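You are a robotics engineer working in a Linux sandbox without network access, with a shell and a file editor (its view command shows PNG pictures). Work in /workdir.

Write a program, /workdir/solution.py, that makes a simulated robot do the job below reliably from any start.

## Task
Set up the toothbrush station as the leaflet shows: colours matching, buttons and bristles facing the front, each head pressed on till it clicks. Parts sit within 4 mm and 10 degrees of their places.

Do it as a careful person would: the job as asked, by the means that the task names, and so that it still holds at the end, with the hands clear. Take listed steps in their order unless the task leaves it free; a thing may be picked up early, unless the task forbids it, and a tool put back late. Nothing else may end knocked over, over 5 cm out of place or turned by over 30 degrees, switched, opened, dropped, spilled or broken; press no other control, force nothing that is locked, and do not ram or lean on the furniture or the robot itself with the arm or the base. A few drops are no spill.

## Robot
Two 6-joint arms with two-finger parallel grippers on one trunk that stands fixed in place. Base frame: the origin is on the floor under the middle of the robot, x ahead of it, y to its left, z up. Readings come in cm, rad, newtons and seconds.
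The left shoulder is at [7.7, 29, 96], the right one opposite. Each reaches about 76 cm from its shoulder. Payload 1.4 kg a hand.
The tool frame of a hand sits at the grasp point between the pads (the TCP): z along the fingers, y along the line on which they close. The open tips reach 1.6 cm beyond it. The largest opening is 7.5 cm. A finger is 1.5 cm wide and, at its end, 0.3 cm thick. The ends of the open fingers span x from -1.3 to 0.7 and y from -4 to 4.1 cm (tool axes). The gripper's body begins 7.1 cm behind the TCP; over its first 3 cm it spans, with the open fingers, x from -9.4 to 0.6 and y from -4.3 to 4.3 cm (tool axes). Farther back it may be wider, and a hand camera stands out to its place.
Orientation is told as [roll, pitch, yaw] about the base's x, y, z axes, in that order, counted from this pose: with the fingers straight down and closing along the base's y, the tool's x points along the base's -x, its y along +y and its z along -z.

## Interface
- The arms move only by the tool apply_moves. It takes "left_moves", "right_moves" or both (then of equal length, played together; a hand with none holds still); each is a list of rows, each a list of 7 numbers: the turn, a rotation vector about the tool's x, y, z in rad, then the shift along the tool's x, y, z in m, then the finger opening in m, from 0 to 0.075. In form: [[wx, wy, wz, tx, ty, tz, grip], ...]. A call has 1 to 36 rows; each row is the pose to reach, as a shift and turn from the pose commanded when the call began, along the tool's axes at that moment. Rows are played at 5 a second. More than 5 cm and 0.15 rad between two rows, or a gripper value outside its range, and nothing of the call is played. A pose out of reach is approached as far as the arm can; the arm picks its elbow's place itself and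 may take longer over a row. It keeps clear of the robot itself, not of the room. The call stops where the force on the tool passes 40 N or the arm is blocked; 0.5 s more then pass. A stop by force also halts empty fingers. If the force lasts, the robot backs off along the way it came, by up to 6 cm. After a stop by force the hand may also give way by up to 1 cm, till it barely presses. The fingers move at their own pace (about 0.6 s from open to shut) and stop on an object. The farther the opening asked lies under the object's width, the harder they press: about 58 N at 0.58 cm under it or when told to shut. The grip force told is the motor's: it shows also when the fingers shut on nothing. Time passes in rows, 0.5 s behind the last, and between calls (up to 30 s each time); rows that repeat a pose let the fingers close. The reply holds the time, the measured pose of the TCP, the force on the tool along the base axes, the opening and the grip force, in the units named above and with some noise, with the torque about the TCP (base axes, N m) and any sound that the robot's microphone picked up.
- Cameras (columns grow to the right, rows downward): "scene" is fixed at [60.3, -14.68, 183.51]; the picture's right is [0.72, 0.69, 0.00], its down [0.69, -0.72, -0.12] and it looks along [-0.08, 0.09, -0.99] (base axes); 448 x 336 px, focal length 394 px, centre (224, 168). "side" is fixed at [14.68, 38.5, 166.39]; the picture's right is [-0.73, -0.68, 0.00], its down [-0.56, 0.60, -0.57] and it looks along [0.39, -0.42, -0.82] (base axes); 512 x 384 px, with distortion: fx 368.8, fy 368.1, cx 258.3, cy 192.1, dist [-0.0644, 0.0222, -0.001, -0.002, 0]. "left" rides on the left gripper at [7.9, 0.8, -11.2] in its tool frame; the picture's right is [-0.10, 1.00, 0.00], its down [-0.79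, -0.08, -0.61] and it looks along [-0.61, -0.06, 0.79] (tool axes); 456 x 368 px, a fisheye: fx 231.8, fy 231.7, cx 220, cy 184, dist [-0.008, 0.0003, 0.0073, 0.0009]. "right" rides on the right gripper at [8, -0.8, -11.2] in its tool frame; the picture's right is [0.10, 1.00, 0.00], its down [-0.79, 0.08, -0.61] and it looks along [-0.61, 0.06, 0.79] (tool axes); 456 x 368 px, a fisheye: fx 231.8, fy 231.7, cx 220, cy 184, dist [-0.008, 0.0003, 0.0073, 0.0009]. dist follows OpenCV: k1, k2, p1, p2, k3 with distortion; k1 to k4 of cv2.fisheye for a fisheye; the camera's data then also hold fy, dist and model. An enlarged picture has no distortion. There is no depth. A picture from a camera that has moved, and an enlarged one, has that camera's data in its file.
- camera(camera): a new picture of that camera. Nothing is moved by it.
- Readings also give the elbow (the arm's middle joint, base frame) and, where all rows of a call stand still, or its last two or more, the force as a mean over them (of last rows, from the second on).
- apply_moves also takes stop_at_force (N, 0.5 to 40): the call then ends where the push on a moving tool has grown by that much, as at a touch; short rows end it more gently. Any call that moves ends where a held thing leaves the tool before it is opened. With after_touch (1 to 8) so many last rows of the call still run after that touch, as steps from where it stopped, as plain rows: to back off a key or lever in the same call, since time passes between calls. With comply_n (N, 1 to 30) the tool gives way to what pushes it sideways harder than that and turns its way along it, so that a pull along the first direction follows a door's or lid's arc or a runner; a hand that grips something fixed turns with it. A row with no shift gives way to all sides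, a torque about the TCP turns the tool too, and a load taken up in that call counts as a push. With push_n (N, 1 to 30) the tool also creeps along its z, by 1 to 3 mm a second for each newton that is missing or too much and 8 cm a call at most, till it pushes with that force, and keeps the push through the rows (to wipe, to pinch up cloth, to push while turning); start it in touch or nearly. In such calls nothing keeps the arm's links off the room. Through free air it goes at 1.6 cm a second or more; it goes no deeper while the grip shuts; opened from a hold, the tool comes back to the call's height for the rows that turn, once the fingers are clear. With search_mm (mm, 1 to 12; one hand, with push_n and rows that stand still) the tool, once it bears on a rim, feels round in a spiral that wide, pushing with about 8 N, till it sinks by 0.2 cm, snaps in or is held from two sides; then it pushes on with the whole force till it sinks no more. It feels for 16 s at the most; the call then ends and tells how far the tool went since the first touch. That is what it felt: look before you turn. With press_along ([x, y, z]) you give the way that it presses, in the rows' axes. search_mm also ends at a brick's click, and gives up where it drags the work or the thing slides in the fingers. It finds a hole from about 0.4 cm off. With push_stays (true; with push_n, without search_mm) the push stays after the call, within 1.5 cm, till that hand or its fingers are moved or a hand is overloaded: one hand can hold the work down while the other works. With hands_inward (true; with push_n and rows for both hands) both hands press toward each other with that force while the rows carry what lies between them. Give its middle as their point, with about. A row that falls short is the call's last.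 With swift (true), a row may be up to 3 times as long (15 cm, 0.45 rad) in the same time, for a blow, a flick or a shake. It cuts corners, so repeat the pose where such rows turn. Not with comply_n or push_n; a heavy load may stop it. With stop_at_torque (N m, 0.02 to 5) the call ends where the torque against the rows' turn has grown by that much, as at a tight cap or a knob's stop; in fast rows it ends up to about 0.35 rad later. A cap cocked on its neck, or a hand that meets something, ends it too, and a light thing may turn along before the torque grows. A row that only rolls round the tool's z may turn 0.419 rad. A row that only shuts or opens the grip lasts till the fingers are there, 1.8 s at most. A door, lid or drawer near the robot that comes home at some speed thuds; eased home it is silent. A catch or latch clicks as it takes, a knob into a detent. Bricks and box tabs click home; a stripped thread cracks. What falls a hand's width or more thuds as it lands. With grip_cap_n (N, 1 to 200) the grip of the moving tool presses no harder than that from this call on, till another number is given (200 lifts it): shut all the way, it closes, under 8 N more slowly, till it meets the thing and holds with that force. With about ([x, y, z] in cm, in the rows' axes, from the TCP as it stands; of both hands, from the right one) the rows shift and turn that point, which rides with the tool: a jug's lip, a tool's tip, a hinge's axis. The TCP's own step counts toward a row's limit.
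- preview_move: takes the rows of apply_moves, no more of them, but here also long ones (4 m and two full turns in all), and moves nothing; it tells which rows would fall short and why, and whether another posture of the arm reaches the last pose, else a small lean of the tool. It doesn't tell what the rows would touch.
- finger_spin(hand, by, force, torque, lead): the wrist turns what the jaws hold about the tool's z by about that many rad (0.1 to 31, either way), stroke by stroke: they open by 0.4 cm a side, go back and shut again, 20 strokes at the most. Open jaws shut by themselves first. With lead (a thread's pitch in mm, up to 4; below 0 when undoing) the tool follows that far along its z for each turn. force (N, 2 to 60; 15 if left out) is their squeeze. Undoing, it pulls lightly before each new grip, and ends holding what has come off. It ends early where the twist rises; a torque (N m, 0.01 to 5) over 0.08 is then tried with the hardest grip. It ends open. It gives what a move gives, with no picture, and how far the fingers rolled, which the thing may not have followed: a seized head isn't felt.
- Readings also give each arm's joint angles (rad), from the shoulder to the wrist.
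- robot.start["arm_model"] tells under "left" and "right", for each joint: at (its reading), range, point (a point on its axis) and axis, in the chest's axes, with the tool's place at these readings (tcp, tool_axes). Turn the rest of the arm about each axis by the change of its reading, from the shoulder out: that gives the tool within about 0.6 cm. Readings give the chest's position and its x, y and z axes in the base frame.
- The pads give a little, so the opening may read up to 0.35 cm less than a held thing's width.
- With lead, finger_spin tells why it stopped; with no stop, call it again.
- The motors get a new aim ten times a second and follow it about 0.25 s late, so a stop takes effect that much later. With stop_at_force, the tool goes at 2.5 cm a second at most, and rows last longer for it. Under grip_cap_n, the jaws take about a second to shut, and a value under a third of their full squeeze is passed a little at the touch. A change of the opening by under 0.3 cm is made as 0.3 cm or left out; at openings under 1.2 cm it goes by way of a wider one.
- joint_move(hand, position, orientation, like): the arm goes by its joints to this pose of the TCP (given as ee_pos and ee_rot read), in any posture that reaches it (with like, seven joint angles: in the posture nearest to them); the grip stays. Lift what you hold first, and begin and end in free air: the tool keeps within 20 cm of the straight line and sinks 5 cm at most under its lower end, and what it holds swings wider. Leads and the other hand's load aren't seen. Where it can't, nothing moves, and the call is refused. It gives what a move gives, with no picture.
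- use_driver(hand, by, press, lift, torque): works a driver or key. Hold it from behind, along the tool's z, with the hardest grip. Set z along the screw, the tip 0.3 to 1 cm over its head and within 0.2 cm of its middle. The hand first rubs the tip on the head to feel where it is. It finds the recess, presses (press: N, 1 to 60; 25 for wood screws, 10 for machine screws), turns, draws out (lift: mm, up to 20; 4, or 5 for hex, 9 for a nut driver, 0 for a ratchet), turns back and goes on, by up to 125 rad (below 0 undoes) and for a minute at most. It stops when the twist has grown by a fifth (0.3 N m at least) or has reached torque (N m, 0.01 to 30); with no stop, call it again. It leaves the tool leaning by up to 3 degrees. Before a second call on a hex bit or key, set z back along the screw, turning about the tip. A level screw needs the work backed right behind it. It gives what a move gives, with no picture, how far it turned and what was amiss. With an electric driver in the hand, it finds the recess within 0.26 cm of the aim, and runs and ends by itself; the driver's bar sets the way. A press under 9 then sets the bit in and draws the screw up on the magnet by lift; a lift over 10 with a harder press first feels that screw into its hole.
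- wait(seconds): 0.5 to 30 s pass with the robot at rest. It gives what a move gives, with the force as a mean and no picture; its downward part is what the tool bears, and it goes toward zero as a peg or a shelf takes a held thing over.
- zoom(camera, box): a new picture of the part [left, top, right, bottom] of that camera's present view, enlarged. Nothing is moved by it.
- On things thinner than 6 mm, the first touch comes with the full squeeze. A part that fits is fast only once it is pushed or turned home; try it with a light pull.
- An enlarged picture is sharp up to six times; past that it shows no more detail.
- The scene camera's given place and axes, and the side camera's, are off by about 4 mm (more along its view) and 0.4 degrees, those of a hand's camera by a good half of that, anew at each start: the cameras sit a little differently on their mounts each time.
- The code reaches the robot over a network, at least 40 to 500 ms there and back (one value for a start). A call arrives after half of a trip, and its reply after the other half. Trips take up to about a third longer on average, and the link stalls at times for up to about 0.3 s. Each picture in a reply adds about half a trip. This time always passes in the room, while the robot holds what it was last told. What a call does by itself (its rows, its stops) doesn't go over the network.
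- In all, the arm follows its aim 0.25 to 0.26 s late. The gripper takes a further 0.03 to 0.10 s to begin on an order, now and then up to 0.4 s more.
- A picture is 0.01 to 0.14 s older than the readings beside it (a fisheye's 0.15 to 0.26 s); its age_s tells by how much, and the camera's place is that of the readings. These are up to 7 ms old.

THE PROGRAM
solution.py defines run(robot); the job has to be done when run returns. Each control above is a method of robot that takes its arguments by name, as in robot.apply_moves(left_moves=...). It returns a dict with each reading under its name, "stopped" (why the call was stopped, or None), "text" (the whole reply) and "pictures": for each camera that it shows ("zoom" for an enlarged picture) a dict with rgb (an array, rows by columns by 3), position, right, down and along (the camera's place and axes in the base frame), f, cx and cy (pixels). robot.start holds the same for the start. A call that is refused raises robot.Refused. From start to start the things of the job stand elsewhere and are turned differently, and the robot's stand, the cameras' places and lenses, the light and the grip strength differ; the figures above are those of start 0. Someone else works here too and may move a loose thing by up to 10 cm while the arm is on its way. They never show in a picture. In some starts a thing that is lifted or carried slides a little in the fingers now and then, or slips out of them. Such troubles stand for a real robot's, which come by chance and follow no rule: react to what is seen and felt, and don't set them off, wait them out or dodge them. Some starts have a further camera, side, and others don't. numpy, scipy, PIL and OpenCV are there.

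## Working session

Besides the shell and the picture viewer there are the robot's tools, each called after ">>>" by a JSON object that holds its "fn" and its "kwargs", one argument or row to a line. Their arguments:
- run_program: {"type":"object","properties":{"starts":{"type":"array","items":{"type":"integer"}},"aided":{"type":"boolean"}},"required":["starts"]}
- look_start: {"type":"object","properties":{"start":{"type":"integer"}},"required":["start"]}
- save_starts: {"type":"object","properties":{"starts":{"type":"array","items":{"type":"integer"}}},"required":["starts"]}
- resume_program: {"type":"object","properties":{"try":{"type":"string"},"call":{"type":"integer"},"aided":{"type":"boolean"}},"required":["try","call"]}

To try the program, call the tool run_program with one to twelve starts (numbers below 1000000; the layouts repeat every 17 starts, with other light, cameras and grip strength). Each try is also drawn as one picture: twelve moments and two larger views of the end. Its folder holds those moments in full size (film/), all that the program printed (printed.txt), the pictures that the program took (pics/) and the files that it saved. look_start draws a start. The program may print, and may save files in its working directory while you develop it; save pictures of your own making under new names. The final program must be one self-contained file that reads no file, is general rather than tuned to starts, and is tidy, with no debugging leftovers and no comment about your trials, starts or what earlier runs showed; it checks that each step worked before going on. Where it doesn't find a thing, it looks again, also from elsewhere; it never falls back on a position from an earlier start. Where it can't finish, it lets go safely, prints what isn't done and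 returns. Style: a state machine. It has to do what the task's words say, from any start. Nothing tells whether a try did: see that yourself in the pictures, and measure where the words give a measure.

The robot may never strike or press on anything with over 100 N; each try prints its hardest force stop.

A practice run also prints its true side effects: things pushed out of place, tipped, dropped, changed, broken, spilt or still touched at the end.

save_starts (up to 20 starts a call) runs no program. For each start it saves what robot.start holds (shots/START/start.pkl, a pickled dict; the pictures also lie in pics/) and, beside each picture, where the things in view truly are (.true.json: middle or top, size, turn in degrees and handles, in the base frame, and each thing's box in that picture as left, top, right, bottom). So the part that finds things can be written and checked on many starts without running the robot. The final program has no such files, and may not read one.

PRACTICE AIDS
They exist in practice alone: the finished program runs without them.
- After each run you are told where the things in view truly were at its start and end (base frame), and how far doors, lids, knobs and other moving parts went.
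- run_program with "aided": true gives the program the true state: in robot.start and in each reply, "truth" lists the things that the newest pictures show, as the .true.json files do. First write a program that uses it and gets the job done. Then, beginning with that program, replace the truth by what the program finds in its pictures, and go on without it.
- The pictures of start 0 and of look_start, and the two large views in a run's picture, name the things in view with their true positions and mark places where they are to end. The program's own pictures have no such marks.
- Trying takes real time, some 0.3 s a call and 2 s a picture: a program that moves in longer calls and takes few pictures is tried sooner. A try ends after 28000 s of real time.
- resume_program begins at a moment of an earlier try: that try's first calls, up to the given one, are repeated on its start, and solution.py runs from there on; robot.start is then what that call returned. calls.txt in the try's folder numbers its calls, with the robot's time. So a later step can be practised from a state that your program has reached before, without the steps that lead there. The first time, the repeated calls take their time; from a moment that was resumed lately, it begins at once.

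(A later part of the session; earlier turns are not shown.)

```bash
cd /workdir && cat src/p4*.py src/p5*.py
```

```text
# ---------------------------------------------------------------------- arms

JOINTS = [0, 1, 3, 4, 5, 6]
LINK_MASSES = np.array([0.0, 1.4, 1.0, 0.45, 0.35, 0.7])
FRICTION_LAG = np.radians([0.04, 0.22, 0.02, 0.66, 0.38, 0.38])
STIR = np.radians([0.02, 0.02, 0.03, 0.05, 0.05, 0.08])
SERVO_GIVE = np.radians([0.15, 0.15, 0.15, 4.0, 4.0, 4.0])
OPEN = 7.5

# What the readings may be off by: the arm's foot, the joints' zeros, their sag per N m, the
# camera's mount, play in the joints, and a rest that changes slowly with the posture.
FOOT, ZEROS, SAG, MOUNT, PLAY, REST = (slice(k, k + 6) for k in range(0, 36, 6))
ARM_SPREAD = np.r_[0.7, 0.4, 0.4, np.radians([0.5, 1.3, 0.4]),
                   np.radians([0.4, 0.8, 1.3, 2.0, 2.0, 2.5]),
                   np.radians([0.01, 0.08, 0.15, 0.25, 0.35, 0.8]),
                   0.22, 0.22, 0.3, np.radians([0.3, 0.3, 0.3]),
                   np.radians([0.04, 0.03, 0.03, 0.05, 0.09, 0.09]),
                   0.08, 0.08, 0.08, np.radians([0.12, 0.12, 0.12])]


# A finger in the tool's axes: at each z, the x of its slanted edge and its thickness.
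FINGER = np.array([(1.45, -0.9, 0.3), (0.8, -1.4, 0.5), (0, -2.0, 0.7), (-1, -2.75, 0.95),
                   (-2, -3.5, 1.2), (-3.2, -4.9, 1.5), (-4.6, -6.7, 1.8), (-6.1, -9.4, 2.1)])
FINGER_BALLS = np.array([(x, thick / 2, z, thick / 2) for z, back, thick in FINGER for x in
                         np.linspace(back + thick / 2, 0.7 - thick / 2, int(3.7 - back / 3))])
PALM_BALLS = np.array([(x, y, -7.7, 1.4) for x in (-8.2, -6.3, -4.4, -2.5, -0.6) for y in (-3, -1, 1, 3)]
                      + [(-4.4, 0, z, 3.2) for z in (-10.5, -13, -15.5, -18)] + [(-8.3, 0, -10.3, 1.9)])
STALK_BALLS = np.array([(x, 0, -12, 0.7) for x in (-0.5, 1, 2.5, 4, 5.5, 7)] + [(8.5, 0, -12, 1.65)])
FINGERS = slice(0, 2 * len(FINGER_BALLS))


def tool_pose(reply, side):
    spin = Rotation.from_euler("xyz", reply[side + "_ee_rot"]).as_matrix()
    return Pose(reply[side + "_ee_pos"], spin @ FINGERS_DOWN)


class Arm:
    """One arm: its kinematics as read, their estimated errors, and its latest readings."""

    def __init__(self, start, side):
        model, chest = start["arm_model"][side], np.array(start["chest position"])
        self.side, self.sign = side, 1 if side == "left" else -1
        self.q0 = np.array(model["at"])[JOINTS]
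        self.limits = np.array(model["range"])[JOINTS]
        self.points = np.array(model["point"])[JOINTS] + chest
        self.axes = unit(np.array(model["axis"])[JOINTS])
        self.tool0 = Pose(model["tcp"] + chest,
                          Rotation.from_matrix(np.array(model["tool_axes"]).T).as_matrix())
        self.square_up()
        self.lens = start["pictures"][side]
        self.gains = white_balance(self.lens["rgb"])
        self.mount = tool_pose(start, side).inverse() @ camera_pose(self.lens)
        self.errors = np.zeros(len(ARM_SPREAD))
        self.errors[SAG] = np.radians([0, 0.04, 0.05, 0.3, 0.9, 0.3])
        self.q, self.grip = self.q0, OPEN
        self.read(start)
        self.anchor()

    def anchor(self):
        """Notes that the command lies where the arm is, as at the start and after a stop."""
        self.told = self.q
        self.trend, self.bias, self.strain = np.zeros((3, 6))

    def square_up(self):
        """Restates the model with the wrist straight and its axes exactly square to each other."""
        straight = np.r_[self.q0[:4], np.pi / 2, self.q0[5]]
        (self.tool0, points, axes), self.q0 = self.chain(straight), straight
        axes[1:4] = unit(square_to(axes[1], axes[0]))
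        axes[4] = unit(square_to(axes[4], axes[1]))
        axes[5] = unit(square_to(square_to(axes[5], axes[1]), axes[4]))
        points[4:] = points[4] + dot(points[5] - points[4], axes[4]) * axes[4]
        self.points, self.axes = points[0] + square_to(points - points[0], axes[1]), axes

    def read(self, reply):
        """Takes in a reply's readings and returns how far each joint has moved."""
        q = self.solve(tool_pose(reply, self.side))
        moved, self.q = q - self.q, q
        self.opening = reply[self.side + "_opening"]
        self.force = np.array(reply.get(self.side + "_mean force", reply[self.side + "_force"]))
        return moved

    def chain(self, q):
        """The tool's pose, and each joint's point and axis, for ideal joints at q."""
        turns = turn(along(q - self.q0, self.axes))
        R, p = np.eye(3), np.zeros(3)
        points, axes = np.empty((2,) + q.shape + (3,))
        for i in range(6):
            points[..., i, :], axes[..., i, :] = R @ self.points[i] + p, R @ self.axes[i]
            R = R @ turns[..., i, :, :]
            p = points[..., i, :] - R @ self.points[i]
        return Pose(p, R) @ self.tool0, points, axes

    def solve(self, tool):
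        """The ideal joint angles for a tool pose, elbow up. Beyond reach the elbow is straight."""
        (foot, shoulder, elbow, wrist, centre, _), axes = self.points, self.axes
        moved = tool @ self.tool0.inverse()
        target = moved.out(centre) - foot
        swivel = angle_about(axes[0], centre - foot, target)
        back = turn(along(-swivel, axes[0]))
        R, hinge = back @ moved.R, axes[1]
        aside = np.arcsin(np.clip(dot(R @ axes[5], cross(axes[4], axes[5])), -1, 1))
        pitch = angle_about(hinge, axes[5], R @ axes[5])
        pitched = turn(along(pitch, hinge))
        roll = angle_about(R @ axes[5], pitched @ axes[4], R @ axes[4])
        span = turned(back, target) + foot - pitched @ (centre - wrist) - shoulder
        upper, fore = elbow - shoulder, wrist - elbow
        cos = (dot(span, span) - upper @ upper - fore @ fore) / (2 * norm(upper) * norm(fore))
        bend = np.arccos(np.clip(cos, -1, 1)) - angle_about(hinge, upper, fore)
        lift = angle_about(hinge, upper + turn(along(bend, hinge)) @ fore, span)
        q = self.q0 + np.stack([swivel, lift, bend, pitch - lift - bend, aside, roll], -1)
        return (q + np.pi) % (2 * np.pi) - np.pi

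    def weights(self, q):
        """Roughly the torque (N m) that the arm's own weight puts on each joint."""
        tool, points, axes = self.chain(q)
        ends = np.concatenate([points[..., 1:, :], tool.p[..., None, :]], -2)
        middles = points + np.array([0.5, 0.5, 0.5, 1, 0.2, 0.55])[:, None] * (ends - points)
        borne = np.triu(np.ones((6, 6))) * LINK_MASSES
        moment = borne @ middles - borne.sum(1)[:, None] * points
        return 0.098 * dot(axes, cross(moment, -EZ))

    def bear(self, point, force):
        """Notes the torques (N m) of a force on the tool, at a point given in the tool's axes."""
        tool, points, axes = self.chain(self.q + self.bent(self.q))
        self.strain = dot(axes, cross(tool.out(point) - points, force @ self.foot().R)) / 100

    def bent(self, q):
        return self.errors[ZEROS] + self.errors[PLAY] + self.errors[SAG] * (self.weights(q) + self.strain)

    def foot(self):
        origin = Pose(self.points[0])
        return origin.nudged(self.errors[FOOT]) @ origin.inverse()

    def frames(self, q):
        """Where the tool and the joints truly are when the joints read q."""
        tool, points, _ = self.chain(q + self.bent(q))
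        foot = self.foot()
        return (foot @ tool).nudged(self.errors[REST]), foot.out(points)

    def hand(self):
        return self.frames(self.q)[0]

    def hand_rates(self):
        """How the true tool pose changes with each error."""
        tool, points, axes = self.chain(self.q + self.bent(self.q))
        J = np.vstack([cross(axes, tool.p - points).T, axes.T])
        return np.hstack([lever(self.points[0], tool.p), J, J * (self.weights(self.q) + self.strain),
                          np.zeros((6, 6)), J, np.eye(6)])

    def eye_in_hand(self):
        return self.mount.nudged(self.errors[MOUNT])

    def joints_for(self, hand):
        """The readings at which the tool truly has this pose."""
        q = self.solve(self.foot().inverse() @ hand.nudged(-self.errors[REST]))
        return q - self.bent(q - self.bent(q))

    def leeway(self, q):
        """How far (rad) a posture is from the joints' ends and from a straight elbow."""
        ends = np.minimum(q - self.limits[:, 0], self.limits[:, 1] - q).min(-1)
        return np.minimum(ends, q[..., 2] - 0.42)

    def gripper_balls(self, opening):
        """The gripper as balls (x, y, z, radius) in the tool's axes; the last is the camera."""
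        finger = FINGER_BALLS + (0, opening / 2, 0, 0)
        return np.vstack([finger, finger * (1, -1, 1, 1), PALM_BALLS,
                          STALK_BALLS + (0, self.mount.p[1], 0, 0)])

    @staticmethod
    def link_balls(joints):
        """The links as balls, from the shoulder to the wrist's motor: centres and radii."""
        foot, shoulder, elbow, wrist, centre, _ = np.moveaxis(joints, -2, 0)
        outward = unit(cross(cross(EZ, centre - foot), wrist - centre))
        centres = ([shoulder + k / 6 * (elbow - shoulder) for k in range(6)]
                   + [elbow + k / 7 * (wrist - elbow) for k in range(8)] + [centre + 6.3 * outward])
        return np.stack(centres, -2), np.r_[[4.2] * 6, 5, 4.2, [3.6] * 5, 4.2, 4.1]

    def balls(self):
        """The whole arm as it stands: centres and radii."""
        (hand, joints), gripper = self.frames(self.q), self.gripper_balls(self.opening)
        centres, radii = self.link_balls(joints)
        return np.vstack([hand.out(gripper[:, :3]), centres]), np.r_[gripper[:, 3], radii]

    def hides(self, points, eye, margin=0.1):
        """Which points lie behind this arm, as the eye sees them."""
        centres, radii = self.balls()
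        bulky = (radii > 0.65) & (norm(centres - eye) > 4)
        centres, way = centres[bulky] - eye, unit(points - eye)
        depth = way @ centres.T
        hidden = ((dot(centres, centres) - depth ** 2 < (radii[bulky] + 0.4) ** 2) & (depth > 0)
                  & (depth < norm(points - eye)[:, None])).any(1)
        hand = self.hand()
        way, eye = (points - eye) @ hand.R, hand.into(eye)
        for side in (-1, 1):
            normals = np.array([EX, EZ, [-0.8, 0, 0.6], -EZ, -side * EY, [0, side, 0.24]])
            limits = np.array([0.7, 1.6, 1.6, 7.1, -self.opening / 2, self.opening / 2 + 0.7])
            rate = way @ normals.T
            t = (limits + margin - normals @ eye) / np.where(abs(rate) < 1e-9, 1e-9, rate)
            hidden |= np.where(rate < 0, t, 0).max(1) < np.where(rate >= 0, t, 1.03).min(1)
        return hidden

    def window(self, points):
        """The box in the fisheye picture whose enlargement shows these points."""
        at = (self.hand() @ self.eye_in_hand()).into(points)
        flat = np.clip(at[:, :2] / np.maximum(at[:, 2:], 1.0), (-1.2, -1.1), (1.2, 0.8))
        middle = (flat.min(0) + flat.max(0)) / 2
        half = np.maximum(np.ptp(flat, axis=0) / 2, 0.6 * max(np.ptp(flat, axis=0).max() / 2, 0.25))
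        corners = middle + half * np.array([[(-1, -1), (-1, 1)], [(1, -1), (1, 1)]])
        radius = np.maximum(norm(corners), 1e-6)
        bent = along(self.lens["f"] * np.arctan(radius) / radius, corners) + (self.lens["cx"], self.lens["cy"])
        box = [bent[0, :, 0].max(), bent[:, 0, 1].max(), bent[1, :, 0].min(), bent[:, 1, 1].min()]
        return [int(round(v)) for v in np.clip(box, 0, self.lens["rgb"].shape[1::-1] * 2)]

# --------------------------------------------------------------------- world

class Body:
    """A rigid thing, placed relative to a parent: the table, a hand or another thing."""

    def __init__(self, name, kind, shape, colour=None):
        self.name, self.kind, self.shape, self.colour = name, kind, shape, colour
        self.middle = LENGTH.get(kind, 0) / 2 * EZ
        self.parent, self.local, self.sure = None, Pose(), False
        self.solids = [part for part in shape if part.solid]
        self.skin = np.vstack([np.zeros((0, 3))] + [part.skin() for part in self.solids])

    def bounds(self, pose):
        corners = pose.out(np.vstack([part.corners for part in self.solids]))
        return corners.min(0), corners.max(0)

    def flip(self):
        return Pose(2 * self.middle, turn(np.pi * EX))

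    def lookalikes(self):
        """Changes of its pose that leave its outline much the same."""
        spins = [Pose(R=yawed(a)) for a in (range(0, 360, 45) if self.kind in FACED else [0])]
        either_way = self.loose and not self.sure and self.kind in FACED + ("beaker",)
        return spins + [self.flip() @ spin for spin in spins if either_way]

    @property
    def loose(self):
        return self.parent == "table"

    def nudge(self, twist):
        about = Pose(self.middle)
        self.local = (self.local @ about).nudged(twist) @ about.inverse()


def spread(shift, degrees, axes=np.eye(3)):
    """A pose's covariance from its standard deviations along the given axes."""
    root = lever(np.zeros(3), np.zeros(3), axes) * np.r_[np.ones(3) * shift,
                                                         np.ones(3) * np.radians(degrees)]
    return root @ root.T


class World:
    """One Kalman filter over both arms' errors and the poses of all things."""

    def __init__(self, arms):
        self.arms, self.bodies, self.slots = arms, {}, {}
        self.cov = np.zeros((0, 0))
        self.rng = np.random.default_rng(0)
        for side in arms:
            self.reset(side, np.diag(ARM_SPREAD ** 2))

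    def reset(self, name, cov):
        if name not in self.slots:
            self.slots[name] = slice(len(self.cov), len(self.cov) + len(cov))
            self.cov = np.pad(self.cov, (0, len(cov)))
        slot = self.slots[name]
        self.cov[slot] = self.cov[:, slot] = 0
        self.cov[slot, slot] = cov

    def loosen(self, name, cov):
        self.cov[self.slots[name], self.slots[name]] += cov

    def put(self, body, parent, local, cov):
        body.parent, body.local = parent, local
        self.bodies[body.name] = body
        self.reset(body.name, cov)

    def hand_over(self, name, parent):
        """Ties a thing to another parent, where it is and with all that is known about it."""
        body, point = self.bodies[name], self.middle(name)
        A = lever(point, point, self.pose(parent).R).T @ (self.rates(name, point) - self.rates(parent, point))
        body.parent, body.local = parent, self.pose(parent).inverse() @ self.pose(name)
        slot, shared = self.slots[name], A @ self.cov
        self.cov[slot], self.cov[:, slot] = shared, shared.T
        self.cov[slot, slot] = shared @ A.T

    def forget(self, name):
        for child in [body for body in self.bodies.values() if body.parent == name]:
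            self.forget(child.name)
        self.bodies.pop(name, None)

    def arm_moved(self, arm, moved):
        keep = np.ones(len(ARM_SPREAD))
        keep[PLAY] = np.exp(-np.maximum(abs(moved) - 0.001, 0) / 0.004)
        keep[REST] = np.exp(-(norm(moved) / 1.0) ** 1.5)
        slot = self.slots[arm.side]
        arm.errors *= keep
        self.cov[slot] *= keep[:, None]
        self.cov[:, slot] *= keep
        self.cov[slot, slot] += np.diag((1 - keep ** 2) * ARM_SPREAD ** 2)

    def pose(self, name):
        if name is None:
            return Pose()
        if name in self.arms:
            return self.arms[name].hand()
        return self.pose(self.bodies[name].parent) @ self.bodies[name].local

    def middle(self, name):
        return self.pose(name).out(self.bodies[name].middle)

    def eye(self, arm):
        return arm.hand() @ arm.eye_in_hand()

    def carried(self, name):
        return name in self.arms or (name is not None and self.carried(self.bodies[name].parent))

    def parts(self):
        return [body for body in self.bodies.values() if body.kind in LENGTH]

    def rates(self, name, point):
        """How a thing's twist about a point changes with the state."""
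        if name in self.arms:
            found = np.zeros((6, len(self.cov)))
            found[:, self.slots[name]] = lever(self.pose(name).p, point) @ self.arms[name].hand_rates()
            return found
        if name is None:
            return np.zeros((6, len(self.cov)))
        parent = self.bodies[name].parent
        found = self.rates(parent, point)
        found[:, self.slots[name]] += lever(self.middle(name), point, self.pose(parent).R)
        return found

    def seen_rates(self, name, arm):
        """How a thing's twist about its middle, as a hand's camera sees it, changes with the state."""
        point = self.middle(name)
        found = self.rates(name, point) - self.rates(arm.side, point)
        found[:, self.slots[arm.side]][:, MOUNT] -= lever(self.eye(arm).p, point, arm.hand().R)
        return found

    def doubt(self, name, other, point):
        """The largest standard deviation (cm) of a point of one thing relative to another."""
        A = (self.rates(name, point) - self.rates(other, point))[:3]
        return float(np.sqrt(np.linalg.eigvalsh(A @ self.cov @ A.T)[-1]))

    def turn_doubt(self, name):
        """The standard deviations (degrees) of a thing's turn about its own axes."""
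        A = self.pose(name).R.T @ self.rates(name, self.middle(name))[3:]
        return np.degrees(np.sqrt(np.diag(A @ self.cov @ A.T)))

    def apply(self, step):
        for side, arm in self.arms.items():
            arm.errors += step[self.slots[side]]
        for name, body in self.bodies.items():
            body.nudge(step[self.slots[name]])

    def update(self, model, information, pull, floor=0.0):
        """An iterated Kalman step. model() gives the offset from the measurement and its rates;
        the measurement's cost is offset.information.offset / 2 - pull.offset."""
        total = np.zeros(len(self.cov))
        for _ in range(4):
            offset, A = model()
            PA = self.cov @ A.T
            blend = np.linalg.inv(np.eye(len(A)) + information @ (A @ PA + floor))
            step = PA @ blend @ (pull - information @ (offset - A @ total)) - total
            self.apply(step)
            total += step
            if abs(A @ step).max() < 0.02:
                break
        self.cov -= PA @ blend @ information @ PA.T
        self.cov = (self.cov + self.cov.T) / 2

    def visible_edges(self, picture, body, pose):
        """The edges of a thing at this pose that nothing known hides, and how many it has in all."""
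        eye = picture.eye.p
        own_eye = pose.into(eye)
        step = np.clip(6 * norm(own_eye - body.middle) / picture.f, 0.12, 1.0)
        parts = []
        for part in body.shape:
            edges = part.edges(own_eye, step)
            for other in body.shape if part.solid else ():
                if other.solid and len(edges):
                    edges = edges[~other.hides(edges.place, own_eye, -0.04)]
            parts.append(edges)
        edges = Edges.join(parts).placed(pose)
        whole = len(edges)
        edges = edges[picture.shows(edges.place)]
        arms = [] if body.kind == "fingers" else None
        return edges[~self.hidden(edges.place, eye, [body.name], arms)], whole

    def hidden(self, points, eye, but, arms=None):
        """Which points lie behind an arm or a known thing, as the eye sees them."""
        hidden = np.zeros(len(points), bool)
        if not len(points):
            return hidden
        for arm in self.arms.values() if arms is None else arms:
            hidden |= arm.hides(points, eye)
        way = unit(points - eye)
        for other in self.bodies.values():
            if other.name not in but and other.kind != "leaflet":
                pose = self.pose(other.name)
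                for part in other.solids:
                    if norm(square_to(pose.out(part.centre) - eye, way)).min() < part.size + 0.1:
                        hidden |= part.hides(pose.into(points), pose.into(eye), 0.1)
        return hidden

    def search(self, picture, edges, middle, prior):
        """The twist, within the prior, that best lays the edges over their colours."""
        edges = edges[self.rng.permutation(len(edges))[:120]]
        at, normal, _ = picture.across(edges)
        J = np.stack([(picture.project(edges.place + 1e-3 * (e[:3] + cross(e[3:], edges.place - middle)))
                       - at) / 1e-3 for e in np.eye(6)], 2)
        root = np.linalg.cholesky(prior + 1e-12 * np.eye(6))
        J = np.float32(J @ root)
        mean, shape = np.zeros(6), 1.3 * np.eye(6)
        radius = norm(at - at.mean(0)).mean()
        for _ in range(7):
            scatter = np.sqrt(((np.einsum("nd,ndk->nk", normal, J) @ shape) ** 2).sum(1).mean())
            if scatter < 1.2:
                break
            blur = np.clip(0.25 * scatter, 1.0, max(0.2 * radius, 2.0))
            tried = mean + self.rng.normal(size=(900, 6)) @ shape.T
            where = at + (np.float32(tried) @ J.reshape(-1, 6).T).reshape(len(tried), -1, 2)
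            score = 0.5 * ramp(picture.edge_distance(where, normal), 2 * blur + 0.5, 0).sum(1)
            score -= 0.002 * len(edges) * (tried ** 2).sum(1)
            for colour in set(edges.colour) - {"any"}:
                image, k = cv2.GaussianBlur(picture.match(colour), (0, 0), blur), edges.colour == colour
                gap = (blur + 1) * normal[k]
                score += (picture.sample(image, where[:, k] - gap)
                          - picture.sample(image, where[:, k] + gap)).sum(1)
            best = tried[np.argsort(-score)[:30]]
            mean = best[:10].mean(0)
            shape = np.linalg.cholesky(1.4 * np.cov(best.T) + 1e-6 * np.eye(6))
        return root @ mean

    def match(self, picture, body, pose, prior):
        """Fits a thing's edges to a picture, beginning at a pose with a prior covariance."""
        about = Pose(body.middle)
        first = now = pose @ about
        edges, whole = self.visible_edges(picture, body, pose)
        if len(edges) < 12:
            return Match()
        variances, axes = np.linalg.eigh(prior[3:, 3:])
        shrink = np.eye(6)
        shrink[3:, 3:] = axes * np.minimum(1, 0.4 / np.sqrt(variances)) @ axes.T
        prior = shrink @ prior @ shrink.T
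        now = now.nudged(self.search(picture, edges, now.p, prior))
        stiffness = np.zeros((7, 7))
        stiffness[:6, :6], stiffness[6, 6] = np.linalg.inv(prior + 1e-12 * np.eye(6)), 1 / 0.3 ** 2
        for reach in (6, 4, 3, 2):
            edges, whole = self.visible_edges(picture, body, now @ about.inverse())
            if len(edges) < 12:
                return Match()
            offset, sharp, fits, blended, rate = picture.find_edges(edges, reach)
            J = np.c_[rate, cross(edges.place - now.p, rate), np.ones(len(rate))]
            noise = np.hypot(0.5, 0.02 * norm(rate))
            drift, x = np.r_[first.to(now), 0], np.zeros(7)
            for gate in (3 * reach, 1.5 * reach, reach, 0.7 * reach):
                miss = offset - J @ x
                weight = np.maximum(1 - (miss / (gate * np.maximum(noise, 1))) ** 2, 0) ** 2
                weight *= sharp * (0.2 + 0.8 * fits)
                JW = J.T * weight / noise ** 2 * min(1, 60 / len(edges))
                x = np.linalg.solve(JW @ J + stiffness, JW @ offset - stiffness @ drift)
            now = now.nudged(x[:6])
        information, pull = JW @ J, JW @ (offset - J[:, :6] @ x[:6])
        grow = information[:6, 6] / (information[6, 6] + stiffness[6, 6])
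        good = (sharp * fits > 0.3) & (abs(offset - J @ x) < 2 * noise)
        drift = first.to(now)
        return Match(now, information[:6, :6] - np.outer(grow, information[6, :6]), pull[:6] - grow * pull[6],
                     edges, good, blended, whole, np.sqrt(drift @ stiffness[:6, :6] @ drift))

    def floor(self, arm, name):
        """The covariance that is left when a thing has been seen well."""
        way = self.middle(name) - self.eye(arm).p
        floor = spread(0.008 + 0.0003 * norm(way), 0.3 if self.bodies[name].kind in LENGTH else 0.06)
        floor[:3, :3] += (0.008 if self.bodies[name].kind == "ring" else 0.002) ** 2 * np.outer(way, way)
        return floor

    def measure(self, picture, arm, name, jump=None):
        """Refines a known thing from a picture; the match tells whether it was there. If it fits
        badly, it is also sought as far off as jump, a covariance in its parent's axes, allows."""
        body, pose, picture.eye = self.bodies[name], self.pose(name), self.eye(arm)
        A = self.seen_rates(name, arm)
        prior = A @ self.cov @ A.T + self.floor(arm, name)
        found = self.match(picture, body, pose, prior)
        vague = not body.sure or (body.kind in FACED and self.turn_doubt(name)[2] > 15)
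        if jump is None and vague and body.kind in LENGTH:
            return found
        if jump is not None and (found.quality < 0.85 or vague):
            axes = lever(pose.p, pose.p, self.pose(body.parent).R)
            spun = vague or (not found.ok and body.parent in ("table", "station"))
            changes = [Pose()] + (body.lookalikes() if spun else [Pose()])
            others = [self.match(picture, body, pose @ change, prior + axes @ jump @ axes.T) for change in changes]
            best = int(np.argmax([other.merit - 1e6 * (not other.ok) for other in others]))
            if others[best].ok and others[best].merit > found.merit + (1 if vague else 4 + 0.25 * found.count):
                found, body.local = others[best], body.local @ changes[best]
                self.loosen(name, jump)
        if found.ok:
            self.absorb(picture, arm, name, found)
        return found

    def absorb(self, picture, arm, name, found):
        seen, about = picture.eye.inverse() @ found.middle, Pose(self.bodies[name].middle)

        def model():
            return (self.eye(arm) @ seen).to(self.pose(name) @ about), self.seen_rates(name, arm)
        self.update(model, found.information, found.pull, self.floor(arm, name))
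        picture.eye = self.eye(arm)


class Match:
    """How a thing's edges fitted a picture. Edges that blend with their background are excused."""

    def __init__(self, middle=None, information=None, pull=None, edges=(), good=(), blended=(),
                 whole=1, surprise=0.0):
        self.middle, self.information, self.pull = middle, information, pull
        fitted, self.count = int(np.sum(good)), int(np.sum(np.logical_or(good, np.logical_not(blended))))
        self.quality, self.merit = fitted / max(self.count, 1), 2 * fitted - self.count
        self.ok = fitted >= 12 and self.quality >= 0.58 and surprise < 7
        self.clear = self.ok and fitted >= max(24, 0.55 * len(edges)) and self.quality >= 0.68
        self.absent = self.count >= max(25, 0.3 * whole) and self.quality < 0.35
```

```bash
cd /workdir && cat src/p6*.py src/p7*.py
```

```text
# ------------------------------------------------------------------ planning

ROBOT_BODY = Block([-60, -50, 0], [17, 50, 93])
FAR = 3.0

# For each kind of part: the heights on its axis where it may be held, the best of them, how far
# beyond the TCP its axis then lies, and by how much the fingers open to take it.
HOLDS = {"handle": ((4.3, 5.4, 6.5, 7.5, 8.7, 9.9), 7.0, 0.3, 2.0),
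         "ring": ((0.5,), 0.5, 1.0, 2.0),
         "head": ((1.5, 2.0, 2.4), 2.2, 0.6, 2.2),
         "timer": ((2.5, 4.3, 6.0, 7.4), 6.5, 0.2, 2.0),
         "beaker": ((3.0, 4.4, 5.8, 7.0), 5.8, 0.0, 1.9)}
PITCHES = np.arange(-150, 151, 5)
YAWS = np.arange(-180, 180, 10)
BACK_OFF = 4.5
RELEASE = 1.2
LIFT = 3.2


def shape_distance(body, points):
    return np.min([part.distance(points) for part in body.solids], 0)


class Grasps:
    """The ways to hold a part: poses of the hand in the part's axes, by hold and by yaw."""

    def __init__(self, body, arm):
        heights, best, depth, spare = HOLDS[body.kind]
        self.width, self.opening = WIDTH[body.kind], WIDTH[body.kind] + spare
        style, height, pitch, yaw = combinations(range(3), heights, PITCHES, YAWS)
        R, cos, sin = aim(pitch, yaw), np.cos(np.radians(pitch)), np.sin(np.radians(pitch))
        # Style 0 holds it deep in the pads. The others use the very tips, which then stay clear
        # of what it rests on: 1 if it lies, 2 if it is a ring that stands.
        overlap = min(0.8, self.width / 2 - 0.32)
        depth = np.choose(style, [depth, 1.6 + (np.maximum(0.9 * cos, -0.7 * cos) - overlap)
                                  / np.maximum(abs(sin), 0.1), 1.25])
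        if body.kind == "ring":
            height = np.where(style == 2, 0.18, -0.1) + (1.6 - depth) * abs(cos) + np.maximum(0.7 * sin, -0.9 * sin)
            height = np.where(style == 1, best, height)
        self.hands = Pose(along(height, EZ) - along(depth, R[..., 2]), R)
        fits = np.choose(style, [True, (abs(sin) > 0.7) & (self.width < 3), (cos > 0.4) & (body.kind == "ring")])
        slant = ramp(abs(pitch), 15, 70) if body.kind == "head" else ramp(abs(pitch), 55, 150)
        self.cost = np.where(fits, (0.15 * (height - best)) ** 2 + slant + 0.1 * (pitch < 0)
                             + 0.4 * (style > 0), np.inf)
        shut, wide = arm.gripper_balls(self.width), arm.gripper_balls(self.width + RELEASE)
        shut[FINGERS.stop:, 3] += 0.6
        for balls, back in ((shut, 0), (wide, 1), (wide, 2)):
            live = np.flatnonzero(np.isfinite(self.cost))
            points = self.hands[live].out(balls[:, :3] - back * EZ)
            self.cost[live[(shape_distance(body, points) - balls[:, 3]).min(1) < -0.03]] = np.inf


class Planner:
    """Finds postures and paths that keep the arms clear of everything known."""

    def __init__(self, world):
        self.world, self.grasps = world, {}
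        self.rng = np.random.default_rng(0)
        self.sides = [arm.points[0, 1] + 9 * arm.sign for arm in (world.arms["right"], world.arms["left"])]
        self.obstructed = []

    def widen(self, points):
        """Notes that there is no wall as far to the sides as these points."""
        self.sides = [min(self.sides[0], points[:, 1].min()), max(self.sides[1], points[:, 1].max())]

    def other(self, arm):
        return self.world.arms["right" if arm.side == "left" else "left"]

    def load(self, arm):
        return next((b for b in self.world.bodies.values() if b.parent == arm.side), None)

    def room_gaps(self, centres, radii, skip=()):
        """How far each ball is from the walls, the table and the things on it, up to FAR."""
        world = self.world
        gaps = np.minimum(centres[..., 1] - self.sides[0], self.sides[1] - centres[..., 1])
        gaps = np.minimum(gaps, centres[..., 2] - world.pose("table").p[2])
        gaps, radii = np.minimum(gaps - radii, FAR), np.broadcast_to(radii, gaps.shape)
        for body in world.bodies.values():
            if body.name in skip or world.carried(body.name) or not body.solids:
                continue
            pose = world.pose(body.name)
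            low, high = (corner + FAR * k for corner, k in zip(body.bounds(pose), (-1, 1)))
            close = np.nonzero((centres[..., 2] - radii < high[2]) & (centres[..., 1] - radii < high[1])
                               & (centres[..., 1] + radii > low[1]) & (centres[..., 0] + radii > low[0]))
            points, sizes, found = pose.into(centres[close]), radii[close], gaps[close]
            for part in body.solids if len(points) else ():
                near = np.flatnonzero(norm(points - part.centre) < part.size + sizes + found)
                found[near] = np.minimum(found[near], part.distance(points[near]) - sizes[near])
            gaps[close] = found
        return gaps

    def room(self, arm, q, opening, skip=(), passing=False):
        """For each posture: the room that the arm has, as a share of what it should have.
        On the way it should have more, and its load and the other arm count as well."""
        hands, joints = arm.frames(q)
        balls, (links, link_radii) = arm.gripper_balls(opening), arm.link_balls(joints)
        if passing and self.load(arm):
            skin = self.load(arm).local.out(self.load(arm).skin)
            balls = np.vstack([np.c_[skin, np.zeros(len(skin))], balls])
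        centres = np.concatenate([links[:, 7:], hands.out(balls[:, :3])], 1)
        radii = np.r_[link_radii[7:], balls[:, 3]]
        wish = np.interp(radii, (0.15, 1.0, 4.0), (1.5, 1.8, 2.8) if passing else (0.5, 1.2, 2.5))
        gaps = np.minimum(self.room_gaps(centres, radii, skip), ROBOT_BODY.distance(centres) - radii)
        ends = np.stack([centres[:, -1], hands.p], 1)
        room = np.minimum((gaps / wish).min(1), norm(ends[:, :, None] - links[:, None, :13]).min((1, 2)) - 7)
        if passing:
            theirs, their_radii = self.other(arm).balls()
            mine, bulky = (radii > 1.3) | (radii < 0.2), (their_radii > 1.3) | (their_radii < 0.2)
            apart = norm(centres[:, mine, None] - theirs[bulky]) - radii[mine, None] - their_radii[bulky]
            room = np.minimum(room, apart.min((1, 2)) / 4 - 0.25)
        for posture in [posture for which, posture in self.obstructed if which is arm]:
            room = np.minimum(room, norm((q - posture) * (10, 10, 10, 4, 2, 2)))
        return room

    def parking(self, arm):
        """A high posture that leaves the middle free: as far to the arm's side as there is room."""
        postures = np.tile(arm.solve(Pose([32, arm.points[0, 1], 105], aim(20))), (7, 1))
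        postures[:, 0] += arm.sign * np.radians(np.linspace(30, 0, 7))
        return postures[np.argmax(np.minimum(self.room(arm, postures, OPEN), 1.05))]

    # ---- paths

    def route(self, arm, goal, opening):
        """The corners of a clear path in joint space from where the arm is to a posture."""
        ends = np.array([arm.q, goal])
        first, last = self.room(arm, ends, opening, passing=True)
        if last < 0:
            return None
        for corners in self.detours(arm, ends):
            path = between(corners, 0.03)
            tools = arm.chain(path)[0]
            way = np.r_[0, np.cumsum(norm(np.diff(tools.p, axis=0)))]
            least = np.minimum(first + 0.06 * way, last + 0.06 * (way[-1] - way)) - 0.08
            if (self.room(arm, path, opening, passing=True) > np.minimum(least, 0.9)).all():
                return corners[1:]
        return None

    def detours(self, arm, ends):
        """Paths between two postures: the straight one, then ones by ever wider ways round."""
        yield ends
        hands = arm.frames(ends)[0]
        for size in (3, 5, 8, 12, 18, 25):
            rises = [size * EZ, size * (EZ - 0.6 * EX), size * (0.7 * EZ - 0.7 * hands.axis)]
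            rises += list(size * (0.6 * EZ + 0.6 * self.rng.normal(size=(8, 2, 3))))
            for rise in rises:
                vias = arm.joints_for(hands.shifted(rise))
                vias = vias[arm.leeway(vias) > 0]
                for chosen in [vias[k:k + 1] for k in range(len(vias))] + [vias] * (len(vias) == 2):
                    yield np.vstack([ends[0], chosen, ends[1]])
        for _ in range(60):
            vias = ends + self.rng.normal(size=(2, 6)) * 0.25 - (0, 0.35, 0, 0, 0, 0)
            if arm.leeway(vias).min() > 0:
                yield np.vstack([ends[0], vias, ends[1]])

    # ---- views

    def vantages(self, arm, points, distance, cost_of_way, but, lowest):
        """Postures from which the arm's camera sees these points, the best first, with the hand
        and its camera above the height lowest. cost_of_way judges the way the camera looks."""
        target = points.mean(0)
        pitch, yaw, aside, scale = combinations(np.arange(-10, 101, 11), np.arange(-96, 97, 12),
                                                (-0.45, 0, 0.45), (0.8, 1, 1.3, 1.7))
        R = aim(pitch, yaw)
        way = turned(R, unit(np.c_[0 * aside - 0.25, aside, 0 * aside + 0.97]))
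        eyes = target - along(distance * scale, way)
        hands = Pose(eyes - R @ arm.mount.p, R)
        q = arm.joints_for(hands)
        allowed = (arm.leeway(q) > 0.08) & (np.minimum(eyes[:, 2], hands.p[:, 2]) > lowest)
        cost = np.where(allowed, cost_of_way(way) + abs(np.log(scale)) + 0.4 * abs(aside)
                        + 0.08 * norm(q - arm.q), np.inf)
        order = np.argsort(cost)[:np.isfinite(cost).sum()]
        for batch in np.split(order, range(60, len(order), 60)) if len(order) else ():
            for i in batch[self.room(arm, q[batch], arm.grip, passing=True) > 1]:
                if self.world.hidden(points, eyes[i], but, [self.other(arm)]).mean() < 0.25:
                    yield q[i]

    # ---- grasps

    def stance_cost(self, arm, body, hands, opening, lift=LIFT):
        """What it costs to take or leave a part with the hand at each of these poses: to go
        between there and above it with the part, and between there and behind it without."""
        width = WIDTH[body.kind]
        stations = [(0 * EZ, 0, opening), (lift * EZ, 0, width), (0 * EZ, BACK_OFF, opening),
                    (0 * EZ, BACK_OFF / 3, opening), (lift / 2 * EZ, 0, width)]
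        cost = 3 * hands.R[:, 2, 1] ** 2 + np.where(hands.axis[:, 2] > 0.2, np.inf, 0)
        cost[(arm.leeway(arm.solve(hands)) < -0.1) | (abs(hands.R[:, 2, 1]) > 0.6)] = np.inf
        postures = np.zeros((len(stations), len(cost), 6))
        for k, (rise, back, _) in enumerate(stations):
            live = np.flatnonzero(np.isfinite(cost))
            postures[k, live] = arm.joints_for(hands[live].shifted(rise - back * hands.axis[live]))
            leeway = arm.leeway(postures[k, live])
            cost[live] += np.where(leeway > 0.04, 0.3 * ramp(leeway, 0.5, 0) ** 2, np.inf)
        for k, (_, _, apart) in enumerate(stations):
            live = np.flatnonzero(np.isfinite(cost))
            room = self.room(arm, postures[k, live], apart, [body.name]) if len(live) else live
            cost[live] += np.where(room > 0.25, ramp(room, 1.1, 0) ** 2, np.inf)
        return cost

    def ways_to_hold(self, body, arm):
        if (body.kind, arm.side) not in self.grasps:
            self.grasps[body.kind, arm.side] = Grasps(body, arm)
        return self.grasps[body.kind, arm.side]

    def grasp_costs(self, arm, body, pose, taking, lift=LIFT):
        """The cost of each way to hold a part at this pose, by hold and by yaw."""
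        grasps = self.ways_to_hold(body, arm)
        cost, live = grasps.cost / 2, np.flatnonzero(np.isfinite(grasps.cost))
        cost[live] += self.stance_cost(arm, body, pose @ grasps.hands[live],
                                       grasps.opening if taking else grasps.width + RELEASE, lift)
        return cost.reshape(-1, len(YAWS))

    def staging_costs(self, arm, body, stages, costs, taking):
        """For each of some poses of a part: the cheapest way to hold it there, with its cost."""
        grasps, costs = self.ways_to_hold(body, arm), costs.flatten()
        live, balls = np.flatnonzero(np.isfinite(costs)), arm.gripper_balls(grasps.opening)
        hands = stages[0] @ grasps.hands[live]
        lowest = (hands.out(balls[:, :3])[..., 2] - balls[:, 3]).min(1) - stages[0].out(body.skin)[:, 2].min()
        costs[live] += np.where((hands.axis[:, 2] < -0.3) & (lowest > 0.15), 6 * hands.R[:, 2, 1] ** 2, np.inf)
        jumbled = costs + self.rng.uniform(0, 0.7, len(costs))
        best = np.argsort(jumbled)[:min(14, np.isfinite(costs).sum())]
        found = np.full((len(stages.p), len(best) + 1), np.inf)
        if len(best):
            stage, way = combinations(range(len(stages.p)), best)
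            found[:, :-1] = (costs[way] + self.stance_cost(
                arm, body, stages[stage] @ grasps.hands[way],
                grasps.opening if taking else grasps.width + RELEASE)).reshape(len(found), -1)
        return found.min(1), np.r_[best, 0][found.argmin(1)]

    @staticmethod
    def attitudes(body, grasp):
        """The ways a part may be put down from a grasp: standing, and lying under the hand."""
        side = unit(cross(EZ, grasp.R[:, 1]))
        up = -side * np.sign(side @ grasp.axis + 1e-6)
        return ([np.eye(3)] * (body.kind != "handle")
                + [np.array([EZ, cross(up, EZ), up])] * (body.kind != "ring"))

    def stages(self, body, attitude, spots, count):
        """Free poses for a part in this attitude, turned any way, on some of these spots."""
        poses = Pose(spots[self.rng.integers(len(spots), size=4 * count)],
                     yawed(self.rng.uniform(0, 360, 4 * count)) @ attitude)
        lowest = (body.skin @ attitude[2]).min()
        poses = poses.shifted(-square_to(poses.R @ body.middle, EZ) - lowest * EZ)
        skin = poses.out(body.skin)
        floor, skin[..., 2] = skin[..., 2].min(1), np.maximum(skin[..., 2], skin[..., 2].min(1)[:, None] + 1)
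        board = self.world.pose("board")
        inside = (abs(board.into(skin)[..., :2]) < np.array(BOARD_HALF) - 0.7).all((1, 2))
        free = self.room_gaps(skin, 0, [body.name]).min(1) > 0.95
        return poses[np.flatnonzero(free & (inside | (floor < board.p[2] - 0.5)))[:count]]

    def transfer(self, body, goal, turn_cost, spots, lift, aside=False):
        """The next move that brings a part toward a goal: an arm, the hand's pose in the part's
        axes, and where to put it down on the way (None: at the goal, unless it is to go aside).
        turn_cost says what it costs, by YAWS, to leave it turned at the goal. None if there is
        no such move."""
        arms, pose = list(self.world.arms.values()), self.world.pose(body.name)
        take = [self.grasp_costs(arm, body, pose, True) for arm in arms]
        leave = [self.grasp_costs(arm, body, goal, False, lift) for arm in arms]
        leave = [np.min([np.roll(costs, -yaw // 10, 1) + extra for yaw, extra in zip(YAWS, turn_cost)], 0)
                 for costs in leave]
        options = [(np.inf if aside else (a + b).min(), arm, (a + b).argmin(), None)
                   for arm, a, b in zip(arms, take, leave)]
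        if min(option[0] for option in options) > 2.5:
            for arm, costs in zip(arms, take):
                options += self.staged_options(arm, body, costs, leave, spots)
        cost, arm, way, stage = min(options, key=lambda option: option[0])
        return (arm, self.ways_to_hold(body, arm).hands[way], stage) if cost < np.inf else None

    def staged_options(self, arm, body, take, leave, spots):
        """Moves that put a part down, standing or lying, where a hand can take it to the goal."""
        if not np.isfinite(take.min()):
            return []
        options = []
        for attitude in self.attitudes(body, self.ways_to_hold(body, arm).hands[take.argmin()]):
            stages = self.stages(body, attitude, spots, 250)
            if not len(stages.p):
                continue
            first, way = self.staging_costs(arm, body, stages, take, False)
            order = np.argsort(first)[:min(150, np.isfinite(first).sum())]
            for helper, costs in zip(self.world.arms.values(), leave) if len(order) else ():
                total = 1.5 + first[order] + self.staging_costs(helper, body, stages[order], costs, True)[0]
                best = order[total.argmin()]
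                options.append((total.min(), arm, way[best], stages[best]))
        return options

    def resting_place(self, arm, body, spots):
        """A free pose in which the arm can put down the part that it holds, or None."""
        grasp = body.local.inverse()
        stages = Pose.join([self.stages(body, attitude, spots, 300) for attitude in self.attitudes(body, grasp)])
        for gap in (0, 0.5, 1.0, 2.0, 4.0):
            cost = self.stance_cost(arm, body, stages.shifted(gap * EZ) @ grasp, WIDTH[body.kind] + RELEASE)
            cost += 0.02 * norm(stages.p - arm.hand().p) + (stages.axis[:, 2] < 0.5)
            if np.isfinite(cost).any():
                return stages[cost.argmin()]
        return None

# ----------------------------------------------------------------------- rig

# How far a thing may be from where it is thought to be: in the fingers, where it is only guessed,
# where it was seen to rest, and on its seat.
SLIP = spread([0.5, 0.03, 0.5], [2, 8, 2])
GUESS = spread(0.5, 7)
SLIDE = spread([0.5, 0.5, 0.05], [0.7, 0.7, 7])
RATTLE = spread([0.1, 0.1, 0.3], [0.5, 0.5, 8])


class Setback(Exception):
    """A step has not gone as planned."""


class Rig:
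    """The robot's two arms and cameras, with the world as it is known."""

    def __init__(self, robot):
        self.robot = robot
        self.arms = {side: Arm(robot.start, side) for side in ("left", "right")}
        self.world = World(self.arms)
        self.planner = Planner(self.world)
        self.sounds, self.steady = "", True

    # ---- moving

    def send(self, arm, rows, **how):
        rows = np.c_[turn_of(rows.R), rows.p / 100, np.full(len(rows.p), arm.grip / 100)]
        try:
            reply = self.robot.apply_moves(**{arm.side + "_moves": rows.round(6).tolist()}, **how)
        except self.robot.Refused as refusal:
            raise Setback("a move of the %s arm was refused: %s" % (arm.side, refusal)) from None
        self.note(reply)
        self.steady = False
        if reply["stopped"] or any("out of reach" in key for key in reply):
            arm.anchor()
            raise Setback(reply["stopped"] or "a move was out of the %s arm's reach" % arm.side)

    def note(self, reply):
        for arm in self.arms.values():
            self.world.arm_moved(arm, arm.read(reply))
        self.sounds += str(reply.get("heard", ""))

    def play(self, arm, postures, free=True, **how):
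        """Moves through joint postures, one a row, leading each joint by what friction and strain
        hold it back. What a free move falls short by is made up for in the next ones."""
        aims, before = [], arm.q
        for step in np.diff(np.vstack([arm.q, postures]), axis=0):
            arm.trend = np.clip(arm.trend + step / STIR, -1, 1)
            aims.append(arm.trend * FRICTION_LAG - arm.strain * SERVO_GIVE + arm.bias)
        aims = postures + np.array(aims)
        rows = arm.chain(arm.told)[0].inverse() @ arm.chain(aims)[0]
        self.send(arm, Pose.join([line(Pose(), rows[0], 2.8), rows[1:]]), **how)
        arm.told, short = aims[-1], postures[-1] - arm.q
        if free and abs(short).max() > 0.08:
            self.play(arm, np.tile(arm.q, (2, 1)), free=False)
            raise Setback("the %s arm did not get where it was sent" % arm.side)
        if free:
            arm.bias += short * (0.4 + 0.5 * ramp(norm(arm.q - before), 0.05, 0.5))

    def stay(self, arm, rows=2, **how):
        self.send(arm, Pose(np.zeros((rows, 3))), **how)

    def set_grip(self, arm, opening, force=200):
        arm.grip = opening
        self.stay(arm, grip_cap_n=force)

    def follow(self, arm, corners, pace=3.5, **how):
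        """Goes by straight lines in joint space through postures, at up to pace cm a row."""
        path = between(np.vstack([arm.q, corners]), 0.02)
        tools = arm.chain(path)[0]
        steps = tools[:-1].to(tools[1:])
        size = np.maximum(norm(steps[:, :3]) / pace, norm(steps[:, 3:]) / min(0.11, 0.04 * pace))
        way = np.r_[0, np.cumsum(size + 1e-9)]
        count = int(way[-1]) + 2
        marks = np.r_[(np.arange(1, count) - 0.5) / (count - 1), 1, 1] * way[-1]
        postures = np.array([np.interp(marks, way, joint) for joint in path.T]).T
        for rows in np.array_split(postures, len(postures) // 32 + 1):
            self.play(arm, rows, **how)

    def glide(self, arm, hand, pace=1.0, **how):
        """Moves the hand on a straight line to a pose."""
        self.follow(arm, arm.joints_for(line(arm.hand(), hand, 1.0)), pace, **how)

    def settle(self, arm, hand, within, tries):
        """Closes the gap that friction leaves between the hand and a pose."""
        for _ in range(tries):
            miss = arm.hand().to(hand)
            if norm(miss[:3]) < within and norm(miss[3:]) < within / 8:
                break
            self.play(arm, np.tile(arm.joints_for(hand), (2, 1)))

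    def travel(self, arm, q, grip=None):
        """Goes to a posture by a clear path, with the other arm out of the way if need be."""
        opening = max(arm.opening, grip or 0)
        route = self.planner.route(arm, q, opening)
        other = self.planner.other(arm)
        if route is None and not self.parked(other):
            way = self.planner.route(other, self.planner.parking(other), other.opening)
            if way is not None:
                self.drive(other, way)
                route = self.planner.route(arm, q, opening)
        if route is None:
            raise Setback("there is no clear path for the %s arm" % arm.side)
        arm.grip = arm.grip if grip is None else grip
        self.drive(arm, route)

    def drive(self, arm, route):
        """Follows a route. Where the arm meets something unknown, it keeps away from then on."""
        load = self.planner.load(arm)
        try:
            self.follow(arm, route, 2.5 if load else 3.5)
        except Setback:
            if not load:
                self.planner.obstructed.append((arm, arm.q))
            raise
        if load:
            self.world.loosen(load.name, spread([0.06, 0.01, 0.06], [0.2, 0.8, 0.2]))

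    def parked(self, arm):
        return norm(arm.q - self.planner.parking(arm)) < 0.1

    def park(self, arm):
        if not self.parked(arm):
            self.travel(arm, self.planner.parking(arm))

    # ---- looking

    def view(self, arm, points, distance, cost_of_way, but=(), lowest=0.0):
        """Brings a camera to where it sees these points. False if there is no such place."""
        for q in itertools.islice(self.planner.vantages(arm, points, distance, cost_of_way, but, lowest), 4):
            route = self.planner.route(arm, q, arm.opening)
            if route is not None:
                self.drive(arm, route)
                return True
        return False

    def look(self, arm, points):
        """An enlarged picture of these points from a hand's camera, once the arms have come to rest."""
        if not self.steady:
            self.note(self.robot.wait(seconds=0.7))
            self.steady = True
        data = self.robot.zoom(camera=arm.side, box=arm.window(points))["pictures"]["zoom"]
        picture = Picture(data, arm.gains)
        q = arm.solve(picture.eye @ arm.mount.inverse())
        self.world.arm_moved(arm, q - arm.q)
        arm.q, picture.eye = q, self.world.eye(arm)
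        return picture

    def see(self, arm, names, margin=1.0, points=None, seek=True):
        """Pictures some things, or these points of them, and measures them. Returns their matches."""
        world = self.world
        if points is None:
            points = np.vstack([world.pose(name).out(world.bodies[name].skin) for name in names])
        margin += min(2.5 * world.doubt(names[0], arm.side, points.mean(0)), 3)
        return self.measure(arm, self.look(arm, star(points[:, None], margin).reshape(-1, 3)), names, seek)

    def freedom(self, body):
        if not body.loose:
            return SLIP if body.parent in self.arms else RATTLE
        return SLIDE + spread(0, [0, 0, 7], body.local.R) if body.sure else GUESS

    def measure(self, arm, picture, names, seek=True):
        """Refines all that a picture shows, and may seek the named things farther off. A part
        that is missing from it is no longer sure."""
        world, matches = self.world, {}
        bodies = [world.bodies["station"], world.bodies["board"]]
        for body in bodies + sorted(world.parts(), key=lambda part: part.name not in names):
            jump = self.freedom(body) if seek and body.name in names else None
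            matches[body.name] = world.measure(picture, arm, body.name, jump)
            if matches[body.name].absent and body.kind in LENGTH and not world.carried(body.name):
                body.sure = False
        return [matches[name] for name in names]
```

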